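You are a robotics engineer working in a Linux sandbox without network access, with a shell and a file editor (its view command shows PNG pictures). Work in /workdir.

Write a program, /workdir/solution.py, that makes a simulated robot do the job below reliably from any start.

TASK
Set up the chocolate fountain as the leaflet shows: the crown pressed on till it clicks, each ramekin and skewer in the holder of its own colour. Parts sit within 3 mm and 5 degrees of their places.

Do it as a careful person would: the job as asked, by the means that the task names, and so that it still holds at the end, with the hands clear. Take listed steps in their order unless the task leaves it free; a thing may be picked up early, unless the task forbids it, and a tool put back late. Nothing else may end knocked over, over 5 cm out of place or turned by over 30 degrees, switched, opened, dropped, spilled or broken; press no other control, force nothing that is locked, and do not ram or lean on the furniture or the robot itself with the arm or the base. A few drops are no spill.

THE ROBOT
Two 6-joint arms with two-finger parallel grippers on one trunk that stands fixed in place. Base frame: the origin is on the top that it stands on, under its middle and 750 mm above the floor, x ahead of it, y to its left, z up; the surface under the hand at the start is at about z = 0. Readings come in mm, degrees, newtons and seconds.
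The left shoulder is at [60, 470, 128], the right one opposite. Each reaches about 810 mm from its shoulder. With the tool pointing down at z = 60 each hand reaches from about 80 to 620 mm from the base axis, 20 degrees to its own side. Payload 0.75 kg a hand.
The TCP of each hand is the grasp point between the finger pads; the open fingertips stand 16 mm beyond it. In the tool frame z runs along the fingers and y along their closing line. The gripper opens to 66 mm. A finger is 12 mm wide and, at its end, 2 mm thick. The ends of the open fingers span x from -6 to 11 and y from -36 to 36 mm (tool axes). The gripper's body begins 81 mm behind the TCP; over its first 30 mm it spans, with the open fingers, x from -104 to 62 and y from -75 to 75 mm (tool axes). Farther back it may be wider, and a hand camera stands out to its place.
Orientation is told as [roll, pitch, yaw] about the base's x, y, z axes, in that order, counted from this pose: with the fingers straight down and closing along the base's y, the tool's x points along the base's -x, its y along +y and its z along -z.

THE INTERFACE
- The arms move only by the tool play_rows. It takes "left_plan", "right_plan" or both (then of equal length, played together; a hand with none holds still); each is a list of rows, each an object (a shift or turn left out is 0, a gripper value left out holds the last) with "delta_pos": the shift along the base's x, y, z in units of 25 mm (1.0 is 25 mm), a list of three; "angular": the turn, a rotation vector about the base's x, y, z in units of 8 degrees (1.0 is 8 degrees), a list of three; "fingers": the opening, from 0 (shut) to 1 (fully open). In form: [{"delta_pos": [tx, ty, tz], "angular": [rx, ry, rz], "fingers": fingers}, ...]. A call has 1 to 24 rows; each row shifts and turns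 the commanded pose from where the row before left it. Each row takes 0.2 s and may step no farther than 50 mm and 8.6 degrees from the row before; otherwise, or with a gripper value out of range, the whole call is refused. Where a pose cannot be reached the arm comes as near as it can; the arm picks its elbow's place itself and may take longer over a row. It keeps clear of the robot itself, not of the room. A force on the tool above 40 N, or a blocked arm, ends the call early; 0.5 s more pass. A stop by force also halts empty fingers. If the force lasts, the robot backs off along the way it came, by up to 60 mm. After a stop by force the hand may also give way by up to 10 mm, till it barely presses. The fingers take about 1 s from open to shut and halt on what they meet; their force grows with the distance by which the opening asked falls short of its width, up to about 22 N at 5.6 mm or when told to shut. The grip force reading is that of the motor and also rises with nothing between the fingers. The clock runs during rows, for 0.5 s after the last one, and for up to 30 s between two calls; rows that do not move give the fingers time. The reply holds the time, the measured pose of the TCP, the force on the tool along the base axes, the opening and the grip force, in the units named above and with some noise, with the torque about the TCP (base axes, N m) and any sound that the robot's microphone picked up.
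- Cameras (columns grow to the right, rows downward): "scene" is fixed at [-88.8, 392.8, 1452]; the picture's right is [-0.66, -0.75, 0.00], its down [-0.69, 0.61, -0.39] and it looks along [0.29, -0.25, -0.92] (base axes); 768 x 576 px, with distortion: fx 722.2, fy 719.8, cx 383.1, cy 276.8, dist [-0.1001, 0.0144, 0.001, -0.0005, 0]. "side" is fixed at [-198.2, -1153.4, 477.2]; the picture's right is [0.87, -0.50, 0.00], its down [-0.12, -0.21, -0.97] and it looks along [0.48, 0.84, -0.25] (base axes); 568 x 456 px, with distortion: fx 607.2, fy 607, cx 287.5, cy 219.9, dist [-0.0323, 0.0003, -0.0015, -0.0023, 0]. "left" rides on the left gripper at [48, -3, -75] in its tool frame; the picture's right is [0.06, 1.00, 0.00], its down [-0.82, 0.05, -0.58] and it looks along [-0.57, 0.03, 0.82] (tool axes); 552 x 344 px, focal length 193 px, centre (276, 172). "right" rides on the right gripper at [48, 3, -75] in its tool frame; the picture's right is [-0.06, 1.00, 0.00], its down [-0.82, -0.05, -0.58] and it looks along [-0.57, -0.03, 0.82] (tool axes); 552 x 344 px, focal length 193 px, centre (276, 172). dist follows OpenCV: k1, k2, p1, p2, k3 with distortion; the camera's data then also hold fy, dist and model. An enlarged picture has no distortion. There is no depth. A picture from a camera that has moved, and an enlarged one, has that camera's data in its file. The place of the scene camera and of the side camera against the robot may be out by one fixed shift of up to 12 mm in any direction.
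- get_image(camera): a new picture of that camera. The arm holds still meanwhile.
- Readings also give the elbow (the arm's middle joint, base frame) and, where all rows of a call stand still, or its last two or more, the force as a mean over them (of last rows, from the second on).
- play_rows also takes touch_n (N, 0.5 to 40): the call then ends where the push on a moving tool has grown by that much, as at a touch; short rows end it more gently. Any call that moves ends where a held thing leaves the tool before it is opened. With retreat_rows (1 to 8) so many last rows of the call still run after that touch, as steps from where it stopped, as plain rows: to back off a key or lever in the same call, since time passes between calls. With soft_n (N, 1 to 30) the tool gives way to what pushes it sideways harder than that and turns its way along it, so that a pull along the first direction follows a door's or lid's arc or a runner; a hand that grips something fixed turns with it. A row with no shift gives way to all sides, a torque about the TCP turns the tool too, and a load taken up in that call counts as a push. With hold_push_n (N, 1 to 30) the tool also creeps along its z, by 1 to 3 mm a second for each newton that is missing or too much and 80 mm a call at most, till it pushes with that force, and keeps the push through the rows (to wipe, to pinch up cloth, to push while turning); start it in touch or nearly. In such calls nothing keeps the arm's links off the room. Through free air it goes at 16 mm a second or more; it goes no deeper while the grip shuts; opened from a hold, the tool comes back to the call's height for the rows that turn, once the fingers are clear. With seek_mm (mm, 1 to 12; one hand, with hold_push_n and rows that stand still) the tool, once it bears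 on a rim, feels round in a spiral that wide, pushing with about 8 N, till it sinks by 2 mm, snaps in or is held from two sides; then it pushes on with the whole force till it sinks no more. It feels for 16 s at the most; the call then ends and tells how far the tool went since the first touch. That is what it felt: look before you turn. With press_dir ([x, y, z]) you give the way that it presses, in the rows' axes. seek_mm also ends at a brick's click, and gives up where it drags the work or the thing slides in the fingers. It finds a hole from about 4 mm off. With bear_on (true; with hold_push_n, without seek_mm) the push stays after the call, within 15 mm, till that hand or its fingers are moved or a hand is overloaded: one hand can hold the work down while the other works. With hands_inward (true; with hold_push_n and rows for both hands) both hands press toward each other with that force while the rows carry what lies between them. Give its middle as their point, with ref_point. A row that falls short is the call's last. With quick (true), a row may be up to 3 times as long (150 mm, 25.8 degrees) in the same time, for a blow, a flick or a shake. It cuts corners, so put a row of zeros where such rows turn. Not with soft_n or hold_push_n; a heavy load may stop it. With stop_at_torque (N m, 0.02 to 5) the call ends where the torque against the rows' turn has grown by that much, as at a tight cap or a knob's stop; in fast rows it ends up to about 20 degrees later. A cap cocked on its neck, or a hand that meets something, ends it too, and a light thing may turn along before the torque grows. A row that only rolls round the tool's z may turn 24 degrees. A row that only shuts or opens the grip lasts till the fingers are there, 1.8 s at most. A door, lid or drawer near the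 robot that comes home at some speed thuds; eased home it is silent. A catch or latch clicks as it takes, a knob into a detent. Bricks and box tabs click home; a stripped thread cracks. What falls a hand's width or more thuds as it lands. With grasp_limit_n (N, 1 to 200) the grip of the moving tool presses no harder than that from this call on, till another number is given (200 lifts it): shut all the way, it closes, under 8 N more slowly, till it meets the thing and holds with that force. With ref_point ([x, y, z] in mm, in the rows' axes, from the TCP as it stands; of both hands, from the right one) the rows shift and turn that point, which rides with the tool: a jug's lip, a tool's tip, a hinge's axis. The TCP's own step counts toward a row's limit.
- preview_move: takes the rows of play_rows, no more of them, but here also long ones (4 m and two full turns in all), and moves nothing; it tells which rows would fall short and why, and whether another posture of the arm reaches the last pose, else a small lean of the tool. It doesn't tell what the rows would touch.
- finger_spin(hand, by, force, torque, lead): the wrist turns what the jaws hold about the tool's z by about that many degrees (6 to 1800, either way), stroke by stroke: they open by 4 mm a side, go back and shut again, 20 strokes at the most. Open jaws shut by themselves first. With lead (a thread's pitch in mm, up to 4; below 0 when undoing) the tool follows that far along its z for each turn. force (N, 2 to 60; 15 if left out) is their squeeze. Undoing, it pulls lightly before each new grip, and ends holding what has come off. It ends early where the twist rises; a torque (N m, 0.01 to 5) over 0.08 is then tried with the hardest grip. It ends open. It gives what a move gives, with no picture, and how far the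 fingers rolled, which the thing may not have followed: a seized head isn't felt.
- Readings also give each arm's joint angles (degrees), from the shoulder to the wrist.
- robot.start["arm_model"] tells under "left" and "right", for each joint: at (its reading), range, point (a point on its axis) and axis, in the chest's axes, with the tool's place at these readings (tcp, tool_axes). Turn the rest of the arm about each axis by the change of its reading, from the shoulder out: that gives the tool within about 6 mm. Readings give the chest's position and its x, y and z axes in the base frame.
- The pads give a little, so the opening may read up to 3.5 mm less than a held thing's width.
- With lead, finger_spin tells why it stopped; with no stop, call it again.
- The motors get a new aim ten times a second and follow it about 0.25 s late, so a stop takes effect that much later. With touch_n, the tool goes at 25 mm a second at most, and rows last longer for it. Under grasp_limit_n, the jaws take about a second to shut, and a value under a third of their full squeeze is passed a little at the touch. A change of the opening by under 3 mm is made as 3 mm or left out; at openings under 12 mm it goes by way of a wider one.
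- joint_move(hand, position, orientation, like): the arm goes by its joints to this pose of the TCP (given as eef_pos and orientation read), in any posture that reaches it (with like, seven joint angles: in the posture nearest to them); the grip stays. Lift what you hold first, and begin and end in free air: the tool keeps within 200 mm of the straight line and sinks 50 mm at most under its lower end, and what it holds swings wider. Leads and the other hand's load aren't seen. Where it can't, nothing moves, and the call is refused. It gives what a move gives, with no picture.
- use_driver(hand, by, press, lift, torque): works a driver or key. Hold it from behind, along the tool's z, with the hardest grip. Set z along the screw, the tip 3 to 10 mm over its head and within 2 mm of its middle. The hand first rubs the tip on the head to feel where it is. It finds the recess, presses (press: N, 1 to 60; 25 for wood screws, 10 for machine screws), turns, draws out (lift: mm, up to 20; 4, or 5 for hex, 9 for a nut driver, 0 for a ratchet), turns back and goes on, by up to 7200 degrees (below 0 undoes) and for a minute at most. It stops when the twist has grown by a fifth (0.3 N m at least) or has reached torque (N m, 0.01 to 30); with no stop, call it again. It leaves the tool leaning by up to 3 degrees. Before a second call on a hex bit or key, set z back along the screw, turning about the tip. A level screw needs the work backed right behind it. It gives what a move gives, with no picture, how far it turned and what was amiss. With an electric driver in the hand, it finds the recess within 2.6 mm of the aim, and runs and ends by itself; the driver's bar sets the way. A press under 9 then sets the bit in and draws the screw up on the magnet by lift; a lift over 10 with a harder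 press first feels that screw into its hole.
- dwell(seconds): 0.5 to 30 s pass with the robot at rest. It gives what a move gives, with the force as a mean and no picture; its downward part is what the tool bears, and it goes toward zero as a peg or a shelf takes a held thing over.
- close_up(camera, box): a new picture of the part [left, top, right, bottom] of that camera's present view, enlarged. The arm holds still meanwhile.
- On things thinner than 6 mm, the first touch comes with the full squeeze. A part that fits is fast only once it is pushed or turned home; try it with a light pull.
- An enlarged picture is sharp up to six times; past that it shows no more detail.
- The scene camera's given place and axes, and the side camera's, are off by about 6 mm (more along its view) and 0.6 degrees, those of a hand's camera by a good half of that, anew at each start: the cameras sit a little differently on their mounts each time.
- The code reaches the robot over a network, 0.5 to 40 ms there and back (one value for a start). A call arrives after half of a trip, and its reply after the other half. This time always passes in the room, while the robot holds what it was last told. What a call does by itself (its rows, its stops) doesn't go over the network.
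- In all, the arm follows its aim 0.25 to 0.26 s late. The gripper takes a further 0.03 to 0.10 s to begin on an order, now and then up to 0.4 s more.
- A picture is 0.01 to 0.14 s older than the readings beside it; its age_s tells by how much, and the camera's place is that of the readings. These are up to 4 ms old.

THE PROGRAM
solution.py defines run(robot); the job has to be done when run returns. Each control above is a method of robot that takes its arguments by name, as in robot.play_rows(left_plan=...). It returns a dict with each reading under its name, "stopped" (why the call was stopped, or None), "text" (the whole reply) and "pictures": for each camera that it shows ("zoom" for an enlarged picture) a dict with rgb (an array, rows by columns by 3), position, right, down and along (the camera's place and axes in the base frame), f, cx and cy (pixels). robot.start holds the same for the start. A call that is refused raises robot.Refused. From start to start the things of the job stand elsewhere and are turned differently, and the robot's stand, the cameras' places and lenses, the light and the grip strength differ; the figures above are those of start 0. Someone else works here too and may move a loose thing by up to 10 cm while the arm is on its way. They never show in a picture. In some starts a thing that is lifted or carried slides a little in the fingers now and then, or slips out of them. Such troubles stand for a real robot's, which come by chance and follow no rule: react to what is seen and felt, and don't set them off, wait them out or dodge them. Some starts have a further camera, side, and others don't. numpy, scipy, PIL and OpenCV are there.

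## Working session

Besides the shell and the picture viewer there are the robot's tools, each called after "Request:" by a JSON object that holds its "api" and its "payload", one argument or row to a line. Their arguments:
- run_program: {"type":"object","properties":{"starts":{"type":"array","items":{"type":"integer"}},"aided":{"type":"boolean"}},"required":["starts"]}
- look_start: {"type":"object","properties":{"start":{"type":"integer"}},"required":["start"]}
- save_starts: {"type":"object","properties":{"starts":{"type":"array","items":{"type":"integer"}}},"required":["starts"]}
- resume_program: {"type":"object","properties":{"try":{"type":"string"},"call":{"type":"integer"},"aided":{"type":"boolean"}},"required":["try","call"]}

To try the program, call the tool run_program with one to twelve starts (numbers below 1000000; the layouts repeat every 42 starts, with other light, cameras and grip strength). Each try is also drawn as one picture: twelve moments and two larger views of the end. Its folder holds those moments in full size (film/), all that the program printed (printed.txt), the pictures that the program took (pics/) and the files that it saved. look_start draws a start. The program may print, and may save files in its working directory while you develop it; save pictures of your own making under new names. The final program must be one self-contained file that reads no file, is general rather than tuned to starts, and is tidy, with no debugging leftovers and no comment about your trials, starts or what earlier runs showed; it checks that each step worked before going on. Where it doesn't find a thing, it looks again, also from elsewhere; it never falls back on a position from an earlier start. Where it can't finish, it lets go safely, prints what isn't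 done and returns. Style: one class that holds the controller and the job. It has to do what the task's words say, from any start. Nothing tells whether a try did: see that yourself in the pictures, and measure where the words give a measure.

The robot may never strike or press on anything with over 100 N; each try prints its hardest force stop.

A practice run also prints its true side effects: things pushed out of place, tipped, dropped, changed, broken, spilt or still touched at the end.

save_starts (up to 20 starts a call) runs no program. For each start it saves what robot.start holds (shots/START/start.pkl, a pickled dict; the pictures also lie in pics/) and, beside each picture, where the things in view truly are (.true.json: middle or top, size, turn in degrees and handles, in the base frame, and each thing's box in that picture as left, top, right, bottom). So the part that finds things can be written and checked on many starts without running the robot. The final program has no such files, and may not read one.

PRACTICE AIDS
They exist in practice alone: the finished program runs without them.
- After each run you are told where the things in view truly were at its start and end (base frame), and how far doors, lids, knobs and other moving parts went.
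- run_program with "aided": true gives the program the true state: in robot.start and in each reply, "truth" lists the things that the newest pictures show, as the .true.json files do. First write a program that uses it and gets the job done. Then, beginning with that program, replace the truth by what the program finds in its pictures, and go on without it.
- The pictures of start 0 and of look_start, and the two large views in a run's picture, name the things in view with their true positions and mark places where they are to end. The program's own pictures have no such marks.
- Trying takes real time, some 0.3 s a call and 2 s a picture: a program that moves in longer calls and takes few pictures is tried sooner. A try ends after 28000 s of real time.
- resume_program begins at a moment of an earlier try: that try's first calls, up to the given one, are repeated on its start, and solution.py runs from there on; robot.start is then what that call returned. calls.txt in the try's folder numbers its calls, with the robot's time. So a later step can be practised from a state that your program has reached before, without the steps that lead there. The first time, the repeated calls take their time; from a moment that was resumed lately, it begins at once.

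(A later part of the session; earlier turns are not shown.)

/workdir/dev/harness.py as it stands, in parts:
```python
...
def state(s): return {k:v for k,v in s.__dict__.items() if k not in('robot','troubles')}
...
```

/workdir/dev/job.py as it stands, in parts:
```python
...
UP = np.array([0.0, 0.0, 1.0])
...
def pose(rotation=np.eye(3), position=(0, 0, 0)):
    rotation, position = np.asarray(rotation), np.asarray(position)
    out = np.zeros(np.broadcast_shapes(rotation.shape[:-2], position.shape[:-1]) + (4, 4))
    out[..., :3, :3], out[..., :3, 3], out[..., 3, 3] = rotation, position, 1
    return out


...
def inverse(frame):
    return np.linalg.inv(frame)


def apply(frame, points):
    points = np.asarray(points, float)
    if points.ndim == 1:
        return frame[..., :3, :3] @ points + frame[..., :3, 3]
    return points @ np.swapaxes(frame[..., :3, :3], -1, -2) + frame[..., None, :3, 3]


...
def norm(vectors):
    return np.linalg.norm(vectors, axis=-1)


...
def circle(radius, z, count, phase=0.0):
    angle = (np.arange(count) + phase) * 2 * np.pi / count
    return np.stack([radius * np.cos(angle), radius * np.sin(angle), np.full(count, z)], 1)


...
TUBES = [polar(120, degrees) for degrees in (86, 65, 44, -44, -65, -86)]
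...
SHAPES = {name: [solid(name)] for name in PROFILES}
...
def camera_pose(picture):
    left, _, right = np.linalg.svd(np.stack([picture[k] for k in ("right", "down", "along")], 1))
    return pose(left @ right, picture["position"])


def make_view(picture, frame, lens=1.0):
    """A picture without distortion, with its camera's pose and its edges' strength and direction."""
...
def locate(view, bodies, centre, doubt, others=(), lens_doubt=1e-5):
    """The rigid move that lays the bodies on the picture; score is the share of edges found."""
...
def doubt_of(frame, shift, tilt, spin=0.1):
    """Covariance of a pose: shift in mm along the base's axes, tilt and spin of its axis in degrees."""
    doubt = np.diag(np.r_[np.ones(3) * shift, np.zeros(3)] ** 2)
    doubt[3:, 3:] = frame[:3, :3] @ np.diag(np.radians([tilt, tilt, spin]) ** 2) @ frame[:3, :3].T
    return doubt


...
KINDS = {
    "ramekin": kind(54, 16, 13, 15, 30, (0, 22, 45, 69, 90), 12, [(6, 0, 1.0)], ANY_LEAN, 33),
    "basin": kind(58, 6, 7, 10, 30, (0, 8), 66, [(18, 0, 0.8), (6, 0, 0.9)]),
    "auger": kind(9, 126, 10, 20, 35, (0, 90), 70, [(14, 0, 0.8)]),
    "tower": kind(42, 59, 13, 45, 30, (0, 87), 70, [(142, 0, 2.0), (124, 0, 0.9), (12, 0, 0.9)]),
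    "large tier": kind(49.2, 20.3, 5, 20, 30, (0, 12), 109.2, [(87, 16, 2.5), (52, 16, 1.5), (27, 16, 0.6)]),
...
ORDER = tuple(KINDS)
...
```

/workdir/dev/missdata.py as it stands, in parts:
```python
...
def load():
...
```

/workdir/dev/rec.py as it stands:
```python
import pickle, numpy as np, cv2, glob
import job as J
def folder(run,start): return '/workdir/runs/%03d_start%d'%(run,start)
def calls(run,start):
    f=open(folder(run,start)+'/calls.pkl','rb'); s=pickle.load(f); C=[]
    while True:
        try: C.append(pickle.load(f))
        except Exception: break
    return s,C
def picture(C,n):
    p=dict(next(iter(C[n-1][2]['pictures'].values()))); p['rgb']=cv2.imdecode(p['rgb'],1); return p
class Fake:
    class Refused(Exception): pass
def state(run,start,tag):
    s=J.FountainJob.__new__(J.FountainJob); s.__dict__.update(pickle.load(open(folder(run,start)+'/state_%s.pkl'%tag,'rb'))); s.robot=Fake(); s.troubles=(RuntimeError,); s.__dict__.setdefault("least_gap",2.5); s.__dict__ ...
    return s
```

```bash
cd /workdir; ls; ls shots | head -3; f=$(ls shots/*/pics/*scene*.true.json | head -1); echo $f; python -c "
import json,sys
d=json.load(open('$f')); print(type(d)); 
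L=d if isinstance(d,list) else d.get('things',d)
for t in (L if isinstance(L,list) else L.items()): print(t)
" | cut -c1-260 | head -30; grep -l "aided" runs/*/calls.txt | head; cat start0/pics/000_scene.json | head -40
```

```text
dev
pics
runs
shots
solution.py
start0
0
1
10
shots/0/pics/000_scene.true.json
<class 'dict'>
{'name': 'fountain base', 'centre': [397.0, 71.0, 54.0], 'size': [276.0, 276.0, 84.0], 'yaw': -90.0, 'tilt': 0, 'foot_top_z': [12.0, 96.0], 'box': [278, 228, 408, 352]}
{'name': 'fountain basin', 'centre': [456.0, 308.0, 32.0], 'size': [152.0, 152.0, 40.0], 'yaw': -90.0, 'tilt': 0, 'foot_top_z': [12.0, 52.0], 'box': [197, 299, 273, 372]}
{'name': 'auger', 'centre': [497.0, 443.0, 95.0], 'size': [21.0, 21.0, 142.0], 'yaw': -90.0, 'tilt': 0, 'foot_top_z': [24.0, 166.0], 'box': [150, 341, 177, 369]}
{'name': 'fountain tower', 'centre': [410.0, -129.0, 77.0], 'size': [48.0, 48.0, 130.0], 'yaw': -90.0, 'tilt': 0, 'foot_top_z': [12.0, 142.0], 'box': [403, 197, 421, 213]}
{'name': 'large tier', 'centre': [332.0, 472.0, 27.0], 'size': [114.0, 111.0, 29.0], 'yaw': 159.0, 'tilt': 0, 'foot_top_z': [12.0, 41.0], 'box': [180, 407, 238, 465]}
{'name': 'medium tier', 'centre': [295.0, 308.0, 25.0], 'size': [90.0, 88.0, 26.0], 'yaw': -147.0, 'tilt': 0, 'foot_top_z': [12.0, 38.0], 'box': [264, 375, 304, 419]}
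{'name': 'small tier', 'centre': [410.0, -217.0, 24.0], 'size': [68.0, 66.0, 24.0], 'yaw': -90.0, 'tilt': 0, 'foot_top_z': [12.0, 36.0], 'box': [423, 195, 454, 222]}
{'name': 'strawberry ramekin', 'centre': [318.0, -124.0, 34.0], 'size': [54.0, 54.0, 43.0], 'yaw': -90.0, 'tilt': 0, 'foot_top_z': [12.0, 55.0], 'box': [424, 244, 450, 271]}
{'name': 'sponge ramekin', 'centre': [226.0, -287.0, 28.0], 'size': [54.0, 54.0, 43.0], 'yaw': 33.0, 'tilt': 22, 'foot_top_z': [-6.0, 62.0], 'box': [506, 230, 534, 256]}
{'name': 'marshmallow ramekin', 'centre': [318.0, -300.0, 34.0], 'size': [54.0, 54.0, 43.0], 'yaw': -90.0, 'tilt': 0, 'foot_top_z': [12.0, 55.0], 'box': [483, 197, 508, 224]}
{'name': 'dipping skewer', 'centre': [505.0, -143.0, 88.0], 'size': [12.0, 12.0, 128.0], 'yaw': -90.0, 'tilt': 2, 'foot_top_z': [24.0, 152.0], 'box': [383, 165, 389, 191]}
{'name': 'dipping skewer', 'centre': [502.0, -302.0, 88.0], 'size': [12.0, 12.0, 128.0], 'yaw': -90.0, 'tilt': 2, 'foot_top_z': [24.0, 152.0], 'box': [438, 125, 447, 152]}
{'name': 'dipping skewer', 'centre': [502.0, -224.0, 88.0], 'size': [12.0, 12.0, 128.0], 'yaw': -90.0, 'tilt': 2, 'foot_top_z': [24.0, 152.0], 'box': [413, 145, 421, 171]}
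{'name': 'dipping skewer', 'centre': [505.0, -108.0, 88.0], 'size': [12.0, 12.0, 128.0], 'yaw': -90.0, 'tilt': 2, 'foot_top_z': [24.0, 152.0], 'box': [372, 173, 378, 192]}
{'name': 'dipping skewer', 'centre': [506.0, -262.0, 88.0], 'size': [12.0, 12.0, 128.0], 'yaw': -90.0, 'tilt': 2, 'foot_top_z': [24.0, 152.0], 'box': [424, 133, 430, 162]}
{'name': 'dipping skewer', 'centre': [505.0, -186.0, 88.0], 'size': [12.0, 12.0, 128.0], 'yaw': -90.0, 'tilt': 2, 'foot_top_z': [24.0, 152.0], 'box': [399, 152, 405, 182]}
{"position": [-88.8, 392.8, 1452.0], "right": [-0.6588, -0.7523, 0.0], "down": [-0.6939, 0.6077, -0.3863], "along": [0.2906, -0.2545, -0.9224], "f": 722.2, "cx": 383.1, "cy": 276.8, "fy": 719.8, "dist": [-0.1001, 0.0144, 0.001, -0.0005, 0], "model": "radial", "age_s": 0.04}
```

View /workdir/start0/pics/000_scene.png

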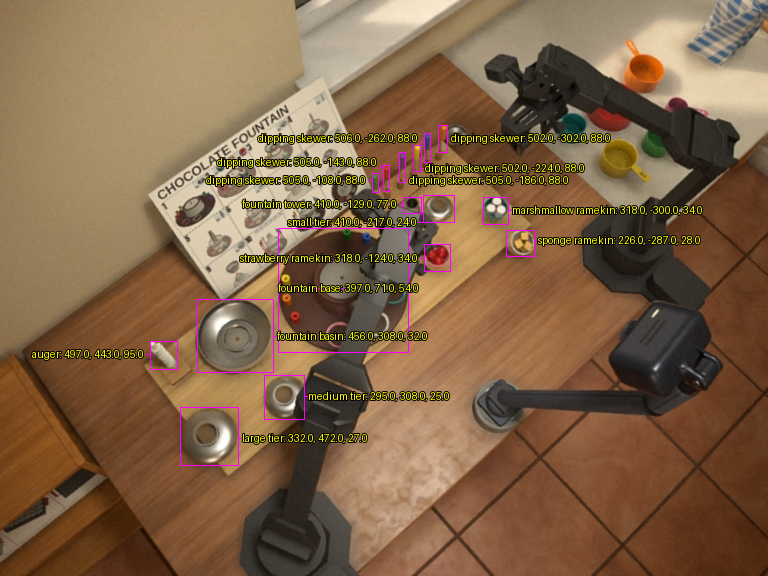

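```bash
cd /workdir/dev; sed -n 276,374p src/d_job.py; grep -h "fit place .* skewer" ../runs/04[0-3]*/log.txt | awk '{print}' | sed 's/.* t\([0-9.]*\) moved \(.*\)\] .*/\1 \2/' | tr -d '[' | python -c "
import sys,numpy as np
A=np.array([[float(x) for x in l.split()] for l in sys.stdin]); print(len(A),np.percentile(A[:,0],[5,25,50,75,95,100]),np.percentile(np.hypot(A[:,1],A[:,2]),[5,25,50,75,95,100]))"; cat last.py
```

```text
    def take_view(self, camera, points, margin):
        """A view from the scene or a hand camera, enlarged to the points and a margin round them."""
        arm = self.arms.get(camera)
        whole = arm.picture if arm else self.overview
        size = np.array(whole["rgb"].shape[1::-1])
        frame = self.tool(arm) @ arm.mount if arm else self.scene_fix @ camera_pose(whole)
        local = apply(inverse(frame), np.reshape(points, (-1, 3)))
        depth = np.maximum(local[:, 2:], 30)
        flat = local[:, :2] / depth
        if whole.get("dist") is not None:
            flat = flat * (1 + whole["dist"][0] * (flat ** 2).sum(1, keepdims=True))
        low, high = (np.clip((whole["cx"], whole["cy"]) + whole["f"] * corner, 0, size)
                     for corner in ((flat - margin / depth).min(0), (flat + margin / depth).max(0)))
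        reach = np.clip(((high - low) / size).max(), 1 / 6, 1) * size / 2
        centre = np.clip((low + high) / 2, reach, size - reach)
        box = np.clip(np.r_[centre - reach, centre + reach], 0, np.r_[size, size])
        picture = self.robot.close_up(camera=camera, box=box.tolist())["pictures"]["zoom"]
        if arm:
            told = self.read_joints(camera, camera_pose(picture) @ inverse(arm.told_mount))
            view = make_view(picture, chain(arm.shoulder, told + arm.offsets)[0] @ arm.mount, arm.lens)
            view.told = told
            self.mask_fingers(arm, view)
        else:
            view = make_view(picture, self.scene_fix @ camera_pose(picture))
            self.mask_arms(view)
        view.camera = camera
        return view

    def mask_fingers(self, arm, view):
        inner = self.reading[arm.side + "_opening"] / 2
        for side in (-1, 1):
            sections = [[(x, side * y, z + 1) for x in (low - 1, high + 1) for y in (inner - 0.3, inner + thick + 3)]
                        for z, low, high, thick in FINGER[:-1]]
            for first, second in zip(sections, sections[1:]):
                cover(view, apply(inverse(arm.mount), first + second))

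    def mask_arms(self, view):
        for arm in self.arms.values():
            centres, radii = self.spheres(arm, self.joints(arm), arm.opening)
            local = apply(inverse(view.frame), centres)
            radii = radii + np.where(radii < LINK_RADIUS, 8, 32)
            for (x, y), radius in zip(pixels(view, local), radii * view.focal / local[:, 2]):
                cv2.circle(view.mask, (int(x), int(y)), int(radius), 1, -1)

    def others(self, things):
        return bodies(other for other in self.fixtures + self.parts
                      if other.frame is not None and not among(other, things))

    def fit_part(self, view, part, frame, shift, tilt):
        """Fits a part that lies within about shift mm and tilt degrees of frame; the fit holds its pose."""
        fits, threaded = [], part.kind == "auger"
        pivot = next((apply(self.tool(arm), PADS) for arm in self.arms.values() if arm.part is part),
                     middle(part.kind, frame))
        for spin in np.arange(6 if threaded else 1) * np.pi / 3:
            guess = frame @ pose(turn(2, spin))
            fits.append(locate(view, [(SHAPES[part.kind], guess)], pivot,
                               doubt_of(guess, shift, tilt, 25 if threaded else 0.1), self.others([part])))
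            fits[-1].frame, fits[-1].view, fits[-1].kind = fits[-1].move @ guess, view, part.kind
        return max(fits, key=lambda fit: fit.merit)

    def look_at(self, camera, part, shift, tilt, view=None, least=FOUND):
        """Finds a part again near where it should be.  False if it doesn't show there."""
        view = view or self.take_view(camera, outline(part), 10 + 3 * shift)
        fit = self.fit_part(view, part, part.frame, shift, tilt)
        if fit.score < least + 0.15:
            wider = self.fit_part(view, part, part.frame, 2.5 * shift, 3 * tilt)
            fit = wider if wider.score > fit.score + 0.12 else fit
        if fit.score >= least:
            part.frame, part.trust = fit.frame, max(part.trust, fit.evidence)
        return fit.score >= least

    def check_grip(self, arm):
        if abs(self.reading[arm.side + "_opening"] - arm.opening) > 4:
            raise RuntimeError("the " + arm.part.kind + " has slipped")

    def look_in_hand(self, arm, view=None):
        """Measures how the part really sits between the fingers, in which it may have slid or swung."""
        self.check_grip(arm)
        part = arm.part
        part.frame = self.tool(arm) @ arm.hold
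        view = view or self.take_view(arm.side, outline(part), 20)
        tool = view.frame @ inverse(arm.mount)
        fit = self.fit_part(view, part, tool @ arm.hold, *((0.3, 0.3) if arm.sighted else (1.2, 2.5)))
        if fit.score < FOUND and arm.sighted:
            arm.sighted = False
            raise RuntimeError("the skewer has moved in the fingers")
        if fit.score < (FOUND if part.kind == "skewer" else 0.58):
            slides, swings = ((8, 20), range(-60, 61, 15)) if fit.score < FOUND + 0.05 else ((8,), (0,))
            guesses = [shifted(tool @ arm.hold, -slide * UP)
                       for slide in ((8, 20, 32, 44) if part.kind == "tower" else slides)]
            guesses += [tool @ twist(np.r_[0, 0, 0, 0, swing * DEG, 0], PADS) @ arm.hold for swing in swings]
            rivals = telling(self.fit_part(view, part, frame, 4, 6) for frame in guesses)
            fit = max([fit] + rivals, key=lambda rival: rival.score + 0.08 * (rival is fit))
        if fit.score < (0.36 if part.kind == "auger" else FOUND):
            raise RuntimeError("the " + part.kind + " doesn't show in the hand")
        part.frame, arm.hold = fit.frame, inverse(tool) @ fit.frame

    def view_shaft(self, arm, height):
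136 [1.    1.6   2.1   3.    3.925 4.9  ] [0.2        0.79506366 2.02484567 2.66594514 3.39807117 3.90128184]
import sys,glob,cv2,numpy as np
ims=[]
for d in sorted(sum((glob.glob('/workdir/runs/%s_start*'%r) for r in sys.argv[1:]),[])):
    f=sorted(glob.glob(d+'/pics/*.png'),key=lambda p:int(p.split('/')[-1].split('_')[0]))[-1]
    im=cv2.imread(f); h,w=im.shape[:2]; im=cv2.resize(im,(520,390),interpolation=cv2.INTER_AREA)
    cv2.putText(im,d.split('_')[-1],(5,20),0,.6,(0,255,255),2); ims.append(im)
while len(ims)%3: ims.append(0*ims[0])
cv2.imwrite('/workdir/dev/m.png',np.vstack([np.hstack(ims[i:i+3]) for i in range(0,len(ims),3)]))
```

```bash
cd /workdir/dev; grep -n "^def locate" -A62 src/b_vision.py; grep -n "^def doubt_of" -A12 src/b_vision.py; grep -n "^def make_view" -A16 src/b_vision.py
```

```text
251:def locate(view, bodies, centre, doubt, others=(), lens_doubt=1e-5):
252-    """The rigid move that lays the bodies on the picture; score is the share of edges found."""
253-    prior = np.diag(np.r_[np.zeros(6), lens_doubt ** -2])
254-    prior[:6, :6] = inverse(doubt)
255-    edges = visible_edges(view, bodies, others, gap=9, most=200)
256-    starts = coarse_motions(view, edges, centre, doubt) if len(edges.points) >= 10 else [np.zeros(6)]
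257-    return max((refine(view, bodies, others, centre, prior, start) for start in starts), key=lambda fit: fit.merit)
258-
259-
260-def doubt_of(frame, shift, tilt, spin=0.1):
261-    """Covariance of a pose: shift in mm along the base's axes, tilt and spin of its axis in degrees."""
262-    doubt = np.diag(np.r_[np.ones(3) * shift, np.zeros(3)] ** 2)
263-    doubt[3:, 3:] = frame[:3, :3] @ np.diag(np.radians([tilt, tilt, spin]) ** 2) @ frame[:3, :3].T
264-    return doubt
265-
266-
267-def scan(view, shape, frames, half, step, count=3):
268-    """Slides the shape in each of the poses over a square; gives the best scores and poses for each."""
269-    ticks = np.arange(-half, half + step / 2, step)
270-    grid = np.array([(x, y, 0) for x in ticks for y in ticks], float)
271-    slides, found = (grid @ view.frame[:3, :3]).astype(np.float32), []
272-    for frame in frames:
273-        edges = visible_edges(view, [(shape, frame)], gap=6, most=80 if len(shape) == 1 else 200, cropped=False)
274-        if len(edges.points) >= 12:
275-            spread = max(2, round(0.55 * step * view.focal / edges.points[:, 2].mean()))
276-            scores = edge_support(view, edges, edges.points.astype(np.float32) + slides[:, None], spread)
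277-            found += [(scores[k], shifted(frame, grid[k])) for k in peaks(grid, scores, count, 30)]
278-    return found
279-
280-
281-def odd_spots(plans):
282-    """Oddness and place of spots with rare colours; each plan is a view, a grid 2 mm fine and its free points."""
283-    counts, sorted_plans, found = np.zeros((48, 48, 48)), [], []
284-    for view, grid, free in plans:
285-        where = pixels(view, apply(inverse(view.frame), grid)).astype(np.float32)
286-        covered = cv2.remap(view.mask, where, None, cv2.INTER_NEAREST, borderValue=1) | ~free
287-        logs = np.log(cv2.remap(cv2.GaussianBlur(view.rgb, (0, 0), 1.5), where, None, cv2.INTER_LINEAR) + 12.0)
288-        cells = np.clip(logs @ [[20, 0, 1.3], [-20, 14, 1.3], [0, -14, 1.3]] + (24, 24, 0), 0, 47).astype(int)
289-        free = cv2.dilate(covered, np.ones((5, 5))) == 0
290-        np.add.at(counts, tuple(cells[free].T), 1)
291-        sorted_plans.append((grid, free, cells))
292-    shares = gaussian_filter(counts, 0.8) / max(counts.sum(), 1)
293-    for grid, free, cells in sorted_plans:
294-        oddness = cv2.GaussianBlur(free / (1 + (shares[tuple(np.moveaxis(cells, -1, 0))] / 0.0008) ** 2), (0, 0), 6)
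295-        summits = (oddness == cv2.dilate(oddness, np.ones((15, 15)))) & (oddness > 0.1)
296-        found += [(oddness[i, j], grid[i, j]) for i, j in np.argwhere(summits[12:-12, 12:-12]) + 12]
297-    places, strengths = (np.array([spot[k] for spot in found]) for k in (1, 0))
298-    return [found[k] for k in peaks(places, strengths, 14, 30)]
299-
300-
301-def changes(before, after):
302-    """For each pixel of two views from one place, how surely a thing has come or gone; shadows count little."""
303-    first, second = (np.log(cv2.GaussianBlur(view.rgb.astype(np.float32), (0, 0), 1) + 20) for view in (before, after))
304-    step = second - first - np.median(second - first, (0, 1))
305-    grey = step.mean(2)
306-    strength = 2 * norm(step - grey[..., None]) + abs(grey - cv2.GaussianBlur(grey, (0, 0), 3)) + 0.2 * abs(grey)
307-    return np.clip(strength / max(4 * np.median(strength), 0.1) - 0.7, 0, 1) * ((before.mask | after.mask) == 0)
308-
309-
310-def changed_share(before, after, points):
311-    """The share of those points that both views show that lie on changes; 1 if they show hardly any."""
312-    local = apply(inverse(after.frame), points)
313-    x, y = pixels(after, local[in_picture(before, local) & in_picture(after, local)]).astype(int).T
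260:def doubt_of(frame, shift, tilt, spin=0.1):
261-    """Covariance of a pose: shift in mm along the base's axes, tilt and spin of its axis in degrees."""
262-    doubt = np.diag(np.r_[np.ones(3) * shift, np.zeros(3)] ** 2)
263-    doubt[3:, 3:] = frame[:3, :3] @ np.diag(np.radians([tilt, tilt, spin]) ** 2) @ frame[:3, :3].T
264-    return doubt
265-
266-
267-def scan(view, shape, frames, half, step, count=3):
268-    """Slides the shape in each of the poses over a square; gives the best scores and poses for each."""
269-    ticks = np.arange(-half, half + step / 2, step)
270-    grid = np.array([(x, y, 0) for x in ticks for y in ticks], float)
271-    slides, found = (grid @ view.frame[:3, :3]).astype(np.float32), []
272-    for frame in frames:
70:def make_view(picture, frame, lens=1.0):
71-    """A picture without distortion, with its camera's pose and its edges' strength and direction."""
72-    image = picture["rgb"].astype(np.float32)
73-    level = cv2.GaussianBlur(image.mean(2), (0, 0), 6) + 25
74-    mean = image.mean(2, keepdims=True)
75-    vivid = cv2.GaussianBlur(2 * image - mean, (0, 0), 1.2)
76-    gx, gy = cv2.Sobel(vivid, cv2.CV_32F, 1, 0) / 8, cv2.Sobel(vivid, cv2.CV_32F, 0, 1) / 8
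77-    xx, xy, yy = (cv2.GaussianBlur(np.einsum("ijk,ijk->ij", a, b) / 3, (0, 0), 0.8)
78-                  for a, b in ((gx, gx), (gx, gy), (gy, gy)))
79-    strength, angle = np.sqrt(np.hypot(xx - yy, 2 * xy)) / level, np.arctan2(2 * xy, xx - yy) / 2
80-    y, x = np.indices(strength.shape, np.float32)
81-    crest = np.all([strength >= cv2.remap(strength, x + side * np.cos(angle), y + side * np.sin(angle),
82-                                          cv2.INTER_LINEAR) for side in (-1, 1)], 0)
83-    noise = max(4 * float(np.median(strength)), 0.008)
84-    return Record(frame=frame, focal=picture["f"] * lens, size=np.array(image.shape[1::-1]), rgb=picture["rgb"],
85-                  centre=np.array([picture["cx"], picture["cy"]]) - 0.5, level=level, noise=noise,
86-                  smooth=cv2.GaussianBlur(2 * image - mean, (0, 0), 0.8), angle=angle, maps={},
```

```bash
cd /workdir/dev; cat > /tmp/lean.py <<'E'
import sys; sys.path.insert(0,'/workdir/dev')
import glob,pickle,numpy as np, job as J, rec
from job import *
np.set_printoptions(precision=1,suppress=True,linewidth=200)
R=[]
for run in map(int,sys.argv[1:]):
  for d in sorted(glob.glob('/workdir/runs/%03d_start*'%run)):
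    start=int(d.split('start')[1])
    if 'set up.' not in open(d+'/printed.txt').read(): continue
    s,C=rec.calls(run,start); S=rec.state(run,start,sorted(glob.glob(d+'/state_????.pkl'))[-1][-8:-4])
    n=max(i for i,c in enumerate(C) if c[0]=='close_up' and c[1]['camera']=='scene' and c[1]['box'][2]-c[1]['box'][0]>140)
    p=rec.picture(C,n+1); view=make_view(p,S.scene_fix@camera_pose(p)); B=S.base.frame
    sk=[(SHAPES['skewer'],B@pose(position=t+12*UP)) for t in TUBES]
    stack=[(SHAPES[k],B@pose(position=KINDS[k].seat*UP)) for k in ORDER[1:8]]
    f=locate(view,[(SHAPES['base'],B)],B[:3,3],doubt_of(B,(1,1,.3),.03,.5),stack+sk); B=f.move@B
    row=[]
    for t in TUBES:
        F=B@pose(position=t+12*UP)
        g=locate(view,[(SHAPES['skewer'],F)],apply(F,15*UP),doubt_of(F,(.1,.1,.1),2.5),stack+[(SHAPES['base'],B)])
        off=(inverse(F)@g.move@F); m=apply(off,64*UP)[:2]
        row.append(norm(m) if g.score>.5 else np.nan); R.append((*m,g.score))
    print(run,start,'%.2f'%f.score,np.array(row),flush=True)
R=np.array(R); R=R[R[:,2]>.5]; r=norm(R[:,:2]); print(len(R),np.percentile(r,[5,25,50,75,90,95,100]).round(2).tolist(),(r>3).mean())
import cv2
im=np.full((500,500,3),255,np.uint8); cv2.circle(im,(250,250),180,(0,0,255)); cv2.circle(im,(250,250),120,(200,200,200))
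for x,y,_ in R: cv2.circle(im,(int(250+60*x),int(250-60*y)),3,(0,0,0),-1)
cv2.imwrite('/workdir/dev/m.png',im)
E
python /tmp/lean.py 38 39 40 41 42 43
```

```text
38 134 0.61 [0.3 3.  3.  3.2 0.9 2.9]
38 135 0.68 [1.1 2.4 3.1 1.6 2.7 2.6]
38 136 0.62 [2.6 2.8 3.7 3.  2.8 1.3]
38 137 0.68 [0.9 3.  3.2 3.3 2.5 2.9]
38 138 0.67 [2.  2.4 2.3 3.2 3.2 3.1]
38 139 0.65 [2.8 2.9 2.8 4.9 2.6 2.3]
39 140 0.61 [2.8 2.2 3.1 2.8 1.  2.7]
39 141 0.63 [2.6 1.2 3.6 2.3 1.4 2.4]
39 142 0.62 [1.3 1.8 1.1 1.4 2.6 2.9]
39 143 0.68 [2.5 2.3 2.1 2.4 2.4 1.3]
39 144 0.71 [3.  2.2 2.4 2.1 1.9 2.6]
39 145 0.64 [2.8 5.6 2.7 2.2 2.7 2.2]
40 145 0.63 [1.2 1.  1.4 3.1 2.4 1.3]
40 146 0.65 [1.1 2.7 2.4 1.7 1.3 3.3]
40 147 0.69 [2.4 1.8 2.8 3.3 2.1 3.1]
40 148 0.66 [2.9 3.2 1.9 2.6 2.3 2.8]
40 149 0.61 [2.6 2.8 2.7 2.  3.1 2.8]
40 150 0.64 [3.7 1.9 2.8 0.9 3.8 4.9]
41 151 0.62 [2.2 2.2 1.3 2.7 1.5 1.4]
41 152 0.69 [2.6 3.3 0.9 1.7 2.7 2.7]
41 154 0.64 [3.2 2.2 3.1 1.7 1.6 3.1]
41 156 0.66 [1.8 2.9 1.2 2.7 1.7 0.8]
42 153 0.61 [1.  1.9 1.2 1.8 1.1 3.2]
42 155 0.61 [2.2 2.2 1.6 2.4 2.5 3. ]
42 157 0.58 [2.6 1.8 1.3 3.1 0.8 1.8]
42 158 0.63 [2.6 2.5 3.4 2.8 1.5 2.4]
42 189 0.64 [2.5 2.2 3.1 2.2 2.3 2.3]
42 197 0.64 [2.6 1.5 0.8 3.3 2.9 3. ]
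43 159 0.63 [1.7 1.7 2.1 1.5 5.4 0.6]
43 160 0.65 [1.7 2.1 1.2 3.4 1.3 2.8]
43 161 0.71 [2.9 1.7 3.7 2.5 2.5 1.7]
43 195 0.62 [2.4 2.2 3.4 2.  3.2 0.5]
43 231 0.65 [2.7 2.6 6.7 2.9 1.7 2.1]
43 239 0.69 [1.9 3.2 2.3 3.1 2.9 2.9]
204 [1.0, 1.75, 2.44, 2.88, 3.23, 3.43, 6.65] 0.20098039215686275
```

View /workdir/dev/m.png

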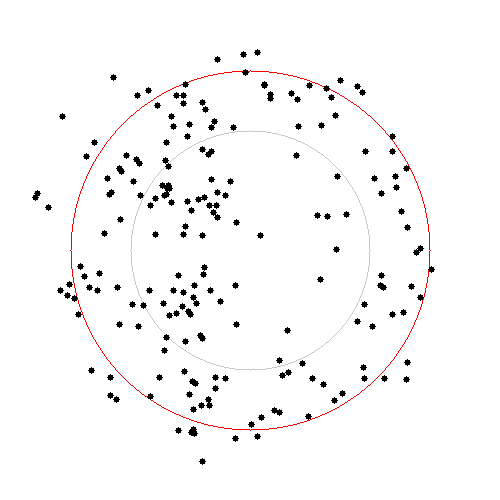

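```bash
cd /workdir/dev; cat replay.py | head -40; cat bundle.py | head -30; for d in ../runs/043_*; do echo $d $(grep "INSTALL skewer" $d/log.txt | head -1) ; done; sed -n 360,364p ../runs/043_start161/calls.txt; grep -n "INSTALL skewer" -A32 ../runs/043_start161/log.txt | head -40 | cut -c1-150
```

```text
"""Replays recorded replies into the job's code from a saved state, to collect the views that it fitted."""
from rec import *
class Replay:
    class Refused(Exception): pass
    def __init__(s,C,n): s.C,s.n=C,n
    def __getattr__(s,name):
        def call(**kw):
            k,_,r=s.C[s.n]
            if k!=name: raise RuntimeError('diverged %d %s %s'%(s.n,k,name))
            s.n+=1; r=dict(r)
            if r.get('pictures'): r['pictures']={'zoom':picture(s.C,s.n)}
            return r
        return call
from models0 import *; from mont import *
def ties(P):
    P=np.array(P,float); idx=-np.ones((len(P),2),int); n=0
    for c in (0,1):
        for i in range(len(P)):
            if c==0 and P[i,0]==0: continue
            if i and P[i,c]==P[i-1,c] and idx[i-1,c]>=0: idx[i,c]=idx[i-1,c]
            else: idx[i,c]=n; n+=1
    return idx,n
def adjust(PROF,PAR,obs,names,fixed,sigs=(3,3,2,2,1.5,1.5,1,1,.8,.8),verbose=True,prior=1.5):
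    """obs: list of [view, bodyname, T, others]; names: profiles that are free; fixed: {name:[(vertex,col)]}"""
    off={};n=0;IDX={}
    for k in names: IDX[k],m=ties(PROF[k]); off[k]=n; n+=m
    n+=2
    PROF={k:np.array(v,float) for k,v in PROF.items()}; PAR=dict(PAR); tot=np.zeros(n)
    for sig in sigs:
        M=build(PROF,PAR); H=np.eye(n)/prior**2; g=-tot/prior**2; keep=[]; scs=[]
        H[-1,-1]+=1e9
        for k in names:
            for vi,c in fixed.get(k,[]): j=off[k]+IDX[k][vi,c]; H[j,j]+=1e9
        for o in obs:
            v,bn,T,oth=o; X,Mn,W,I=samples(v,[(M[bn],T)],oth,gap=5)
            c=T[:3,3]; J=jac(v,X,Mn,c); pos,st=profile(v,X,Mn,int(2.5*sig+2)); z,w,top=match(pos,st,np.zeros(len(X)),sig); w=w*W/sig**2
            scs.append(match(pos,st,np.zeros(len(X)),1.0)[2]@W/W.sum())
            Y=apply(inv(T)@v.T,X); m=J[:,:3]@T[:3,:3]; S=np.zeros((len(X),n))
            for si,so in enumerate(M[bn]):
                sel=np.where(I[:,1]==si)[0]
                if so.name not in names or not len(sel): continue
                y=Y[sel]-so.at; rad=y[:,:2]/np.maximum(np.linalg.norm(y[:,:2],axis=1),1e-6)[:,None]
                dr=(rad*m[sel,:2]).sum(1); dz=m[sel,2]
../runs/043_start159 369 INSTALL skewer [ 453.3 -228.1 24. ] t2.0 681s
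../runs/043_start160 409 INSTALL skewer [ 412.3 -102.7 24. ] t1.2 833s
../runs/043_start161 371 INSTALL skewer [ 511.2 -153. 24. ] t1.9 658s
../runs/043_start195 417 INSTALL skewer [ 499.9 -162.1 24. ] t1.2 884s
../runs/043_start231 386 INSTALL skewer [ 494.6 -136.7 24. ] t1.2 675s
../runs/043_start239 408 INSTALL skewer [ 446.5 -225.9 24. ] t2.8 750s
360 526.3 s play_rows
361 527.4 s play_rows
362 528.7 s play_rows
363 528.7 s close_up
364 529.8 s play_rows
341: 371 INSTALL skewer [ 511.2 -153.    24. ] t1.9 658s
342- 373   travel right [-50. -15.  85.   0. 100.   0.] err [-1.3  0.1  0.4]
343- 374   plan ('right', 20, 0.9) 0.1s
344- 375   travel right [ 28.  27.  61.  17.  79. -54.] err [-1.1  0.3  0.4]
345- 376    fit look_at right skewer 0.84 n68 [ 509.8 -151.3   21.8] t3.5 moved [-0.2 -0.1 -2.3] 2.0deg
346- 377    fit review scene skewer 0.00 n0 [ 512.3 -270.8   24. ] t3.1 moved [0. 0. 0.] 0.0deg
347- 377    fit review scene skewer 0.00 n0 [ 512.2 -309.4   24. ] t1.2 moved [0. 0. 0.] 0.0deg
348- 377    fit review scene skewer 0.00 n0 [ 512.6 -349.2   24. ] t3.0 moved [0. 0. 0.] 0.0deg
349- 377    fit review scene skewer 0.00 n0 [ 511.6 -231.5   24. ] t1.5 moved [0. 0. 0.] 0.0deg
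350- 377    fit review scene skewer 0.00 n0 [ 510.5 -197.8   24. ] t4.6 moved [0. 0. 0.] 0.0deg
351- 383   settle 4 [-0.7  0.2 -0.5]
352- 384   grip 0 -> 10.6
353- 387    fit look_in_hand right skewer 0.84 n69 [ 509.8 -153.    64.4] t3.2 moved [0.7 0.1 0.6] 0.7deg
354- 388   travel right [43. 38. 42.  2. 81. -7.] err [ 0.1  0.5 -0.5]
355- 389    fit look_in_hand right skewer 0.80 n82 [486.5 -59.5  75.2] t0.6 moved [-0.2 -0.2 -0.2] 0.6deg
356- 391   tip 0.0 0.77
357- 393   tip 0.5 0.79
358- 394    fit look_in_hand right skewer 0.67 n81 [471.7 -45.3  72.7] t0.6 moved [ 0.2  0.1 -0. ] 0.2deg
359- 394    locate align plate score 0.72 n 201 [ 0.7 -1.5 -1.1] [ 0.11  0.26 -0.07] sd [0.2  0.21 0.61]
360- 396   push to 36 h 34.7 off [-0.5 -0. ] F [20.6, 18.5, 5.9]
361- 397    fit look_in_hand right skewer 0.79 n80 [486.9 -59.7  58.5] t0.3 moved [-0.1 -0.1 -0. ] 0.1deg
362- 397    locate align plate score 0.72 n 205 [ 0.1 -0.2 -0.4] [ 0.03  0.19 -0.11] sd [0.16 0.24 0.47]
363- 397   settle 0 [-0.1  0.7  1. ]
364- 398   push to 22 h 22.8 off [-1.   0.2] F [18.7, 17.7, 3.8]
365- 399   push to 4 h 4.5 off [-0.9  0.6] F [2.4, 1.4, 5.4]
366- 400   mouth 1.59 0.24
367- 401   push to -3 h 0.7 off [-1.   0.4] F [-0.2, 0.1, 3.3]
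368- 405    locate align plate score 0.71 n 219 [-0.   0.2 -0.2] [ 0.08  0.19 -0.19] sd [0.16 0.2  0.4 ]
369- 405    fit place right skewer 0.83 n80 [488.8 -58.1  23.3] t2.6 moved [-1.5  1.7 -0.7] 2.6deg
370- 405 DONE skewer [0. 0. 0.] t0.0
371: 405 INSTALL skewer [ 512.3 -270.8   24. ] t3.1 702s
372- 406   travel right [-50. -15.  85.   0. 100.   0.] err [-1.5 -0.8  1.3]
373- 408   plan None 0.2s
374- 408   PASS ('right', 90, 3.4)
375- 410   swing right [ 11. -12. 146.   8. -13.  -6.] [ 11. -12. 146.   8. -13.  -6.]
376- 411   travel right [ 38.  16. 143.  29. -74. -11.] err [-0.6 -0.3  0.3]
377- 412    fit look_at right skewer 0.74 n85 [ 511.3 -270.7   23.6] t2.7 moved [-0.4 -0.6 -0.4] 0.8deg
378- 417   settle 2 [ 0.1  0.5 -0.7]
379- 418   grip 0 -> 9.6
380- 421    fit look_in_hand right skewer 0.65 n53 [ 513.5 -273.1   63.9] t4.8 moved [ 0.3 -1.1 -0.7] 2.4deg
```

```bash
cd /workdir/dev && cp -r src src_v7 && ls && grep -n "def " src/d_job.py
```

```text
__pycache__
a.png
b.png
bundle.py
calib.pkl
common.py
dbg.py
drops_off.txt
e1.py
e19.py
e2.py
e20.py
e21.py
e22.py
e23.py
e24.py
e3.py
e4.py
ed.py
gates.py
gates2.py
gates3.py
harness.py
job.py
l.sh
last.py
lib.py
m.png
m.py
m0.png
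m1.png
m2.png
missdata.py
mk.sh
models0.py
mont.py
mouths.py
o1.txt
o2.txt
plot.py
probe.npz
probe.py
rec.py
replay.py
s.sh
sag.npy
skewers.pkl
slips.py
solution_025.py
src
src_v1
src_v2
src_v3
src_v4
src_v5
src_v6
src_v7
t1.py
t10.py
t11.py
t12.py
t13.py
t14.py
t15.py
t16.py
t17.py
t18.py
t19.py
t2.py
t20.py
t21.py
t22.py
t23.py
t24.py
t25.py
t26.py
t27.py
t28.py
t29.py
t3.py
t30.py
t31.py
t32.py
t33.py
t34.py
t35.py
t36.py
t37.py
t38.py
t39.py
t4.py
t40.py
t41.py
t42.py
t43.py
t44.py
t45.py
t46.py
t47.py
t5.py
t6.py
t7.py
t8.py
t9.py
tipdata.py
tipdet.py
tipeval.py
tips.py
tm.sh
vis.py
wrapper.py
4:    def __init__(self, robot):
18:    def new_arm(self, side):
28:    def read_tool(self, side):
32:    def read_joints(self, side, tool=None):
37:    def joints(self, arm):
40:    def tool(self, arm):
43:    def play(self, arm, targets):
66:    def halt(self):
69:    def swing(self, arm, joints):
83:    def follow(self, arm, path, learn=0.5):
97:    def line(self, arm, goal, step):
110:    def glide(self, arm, goal, step=12, learn=0.5):
114:    def settle(self, arm, goal, point, aside, below, above):
132:    def ease(self, arm):
136:    def set_fingers(self, arm, opening):
143:    def spheres(self, arm, joints, opening, load=None):
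156:    def floor(self, points, margin=0):
161:    def room_gap(self, points):
174:    def clearance(self, arm, joints, opening, load=None, ignore=(), close=()):
192:    def other(self, arm):
195:    def waypoints(self, arm, start, goal):
210:    def route(self, arm, start, goal):
216:        def is_clear(path):
241:    def travel(self, arm, goal):
261:    def approach(self, arm, tool, offset):
265:    def park(self, arm):
271:    def park_both(self):
277:    def take_view(self, camera, points, margin):
305:    def mask_fingers(self, arm, view):
313:    def mask_arms(self, view):
321:    def others(self, things):
325:    def fit_part(self, view, part, frame, shift, tilt):
337:    def look_at(self, camera, part, shift, tilt, view=None, least=FOUND):
348:    def check_grip(self, arm):
352:    def look_in_hand(self, arm, view=None):
374:    def view_shaft(self, arm, height):
382:    def sight_tip(self, arm):
403:    def check_entered(self, arm):
410:    def lookout(self, arm, target, aside=0, lean=0, roll=0, beyond=0, nearest=320):
419:    def looks(self, places, margin):
433:    def find_base(self):
447:    def calibrate(self):
471:    def seen_by(self, arm):
474:    def adjust(self, rough):
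479:        def errors(values):
499:    def register_scene(self):
518:    def resting_poses(name, tilt, place):
526:    def height_over(self, points, part):
533:    def rested(self, part, frame, view):
544:    def on_table(self, points):
551:    def is_free(self, part, frame):
567:    def newness(self, part, frame):
574:    def is_genuine(self, part, fit):
589:    def fit_upright(self, part, tiles):
598:    def fit_lying(self, part, view, spot):
610:    def oddities(self, tiles):
629:    def novelties(self, part):
642:    def accept(self, parts, fits, least):
651:    def search_spots(self, parts, camera, spots, doubtful=()):
663:    def search(self, parts, tiles):
670:    def look_closer(self, camera, part, frame, shift, tilt):
674:    def match_ends(self, part, fit):
682:    def note(self, part, fit):
695:    def match_colours(self):
706:    def rate_rack(self, view, rack):
708:        def fit_rack(frame):
721:    def find_rack(self, tiles):
747:    def add_part(self, name):
752:    def survey(self):
768:    def glance(self):
780:    def find_again(self, part):
797:    def lose(part):
801:    def review(self, parts):
803:        def is_missing(fit):
815:    def review_base(self):
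831:    def held(self):
834:    def seat(self, part):
841:    def lift_for(self, part, grip):
846:    def hold_for(self, part, grip, lean):
855:    def wide_enough(part):
861:    def way_out(tool, frame, name):
868:    def stances(self, arm, part, grip, hold, frame, rise, spins):
892:    def best_stance(self, arm, part, grip, hold, frame, rise, near=None):
905:    def plan(self, part, goal, rise, arms=None, grip=None):
922:    def spare_poses(self, part):
945:    def plan_relay(self, part, limit):
960:    def plan_passing(self, part):
976:    def aim_at(self, arm, part, plan, tool):
1004:    def close_in(self, arm, part, plan):
1024:    def lift(self, arm, height):
1042:    def fetch(self, part):
1061:    def meeting(self):
1065:    def hand_over(self, giver):
1093:    def align(self, arm, part, view, point):
1106:    def seat_view(self, arm, part):
1111:    def look_at_seat(self, arm, height):
1119:    def over_seat(self, arm, height):
1125:    def height(self, arm):
1129:    def press(self, arm, height, aside=0, stir=0.0):
1140:    def descend(self, arm, height):
1147:    def pass_gate(self, arm, height, level, aside):
1163:    def press_home(self, arm):
1174:    def place(self, arm):
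1212:    def release(self, arm):
1221:    def check_seated(self, part):
1235:    def back_off(self, arm):
1252:    def set_aside(self, arm):
1269:    def recover(self, part):
1293:    def review_all(self):
1301:    def attempt(self, step, *arguments):
1312:    def get_ready(self):
1322:    def install(self, part):
1343:    def finish(self):
1350:    def run(self):
1375:def run(robot):
```

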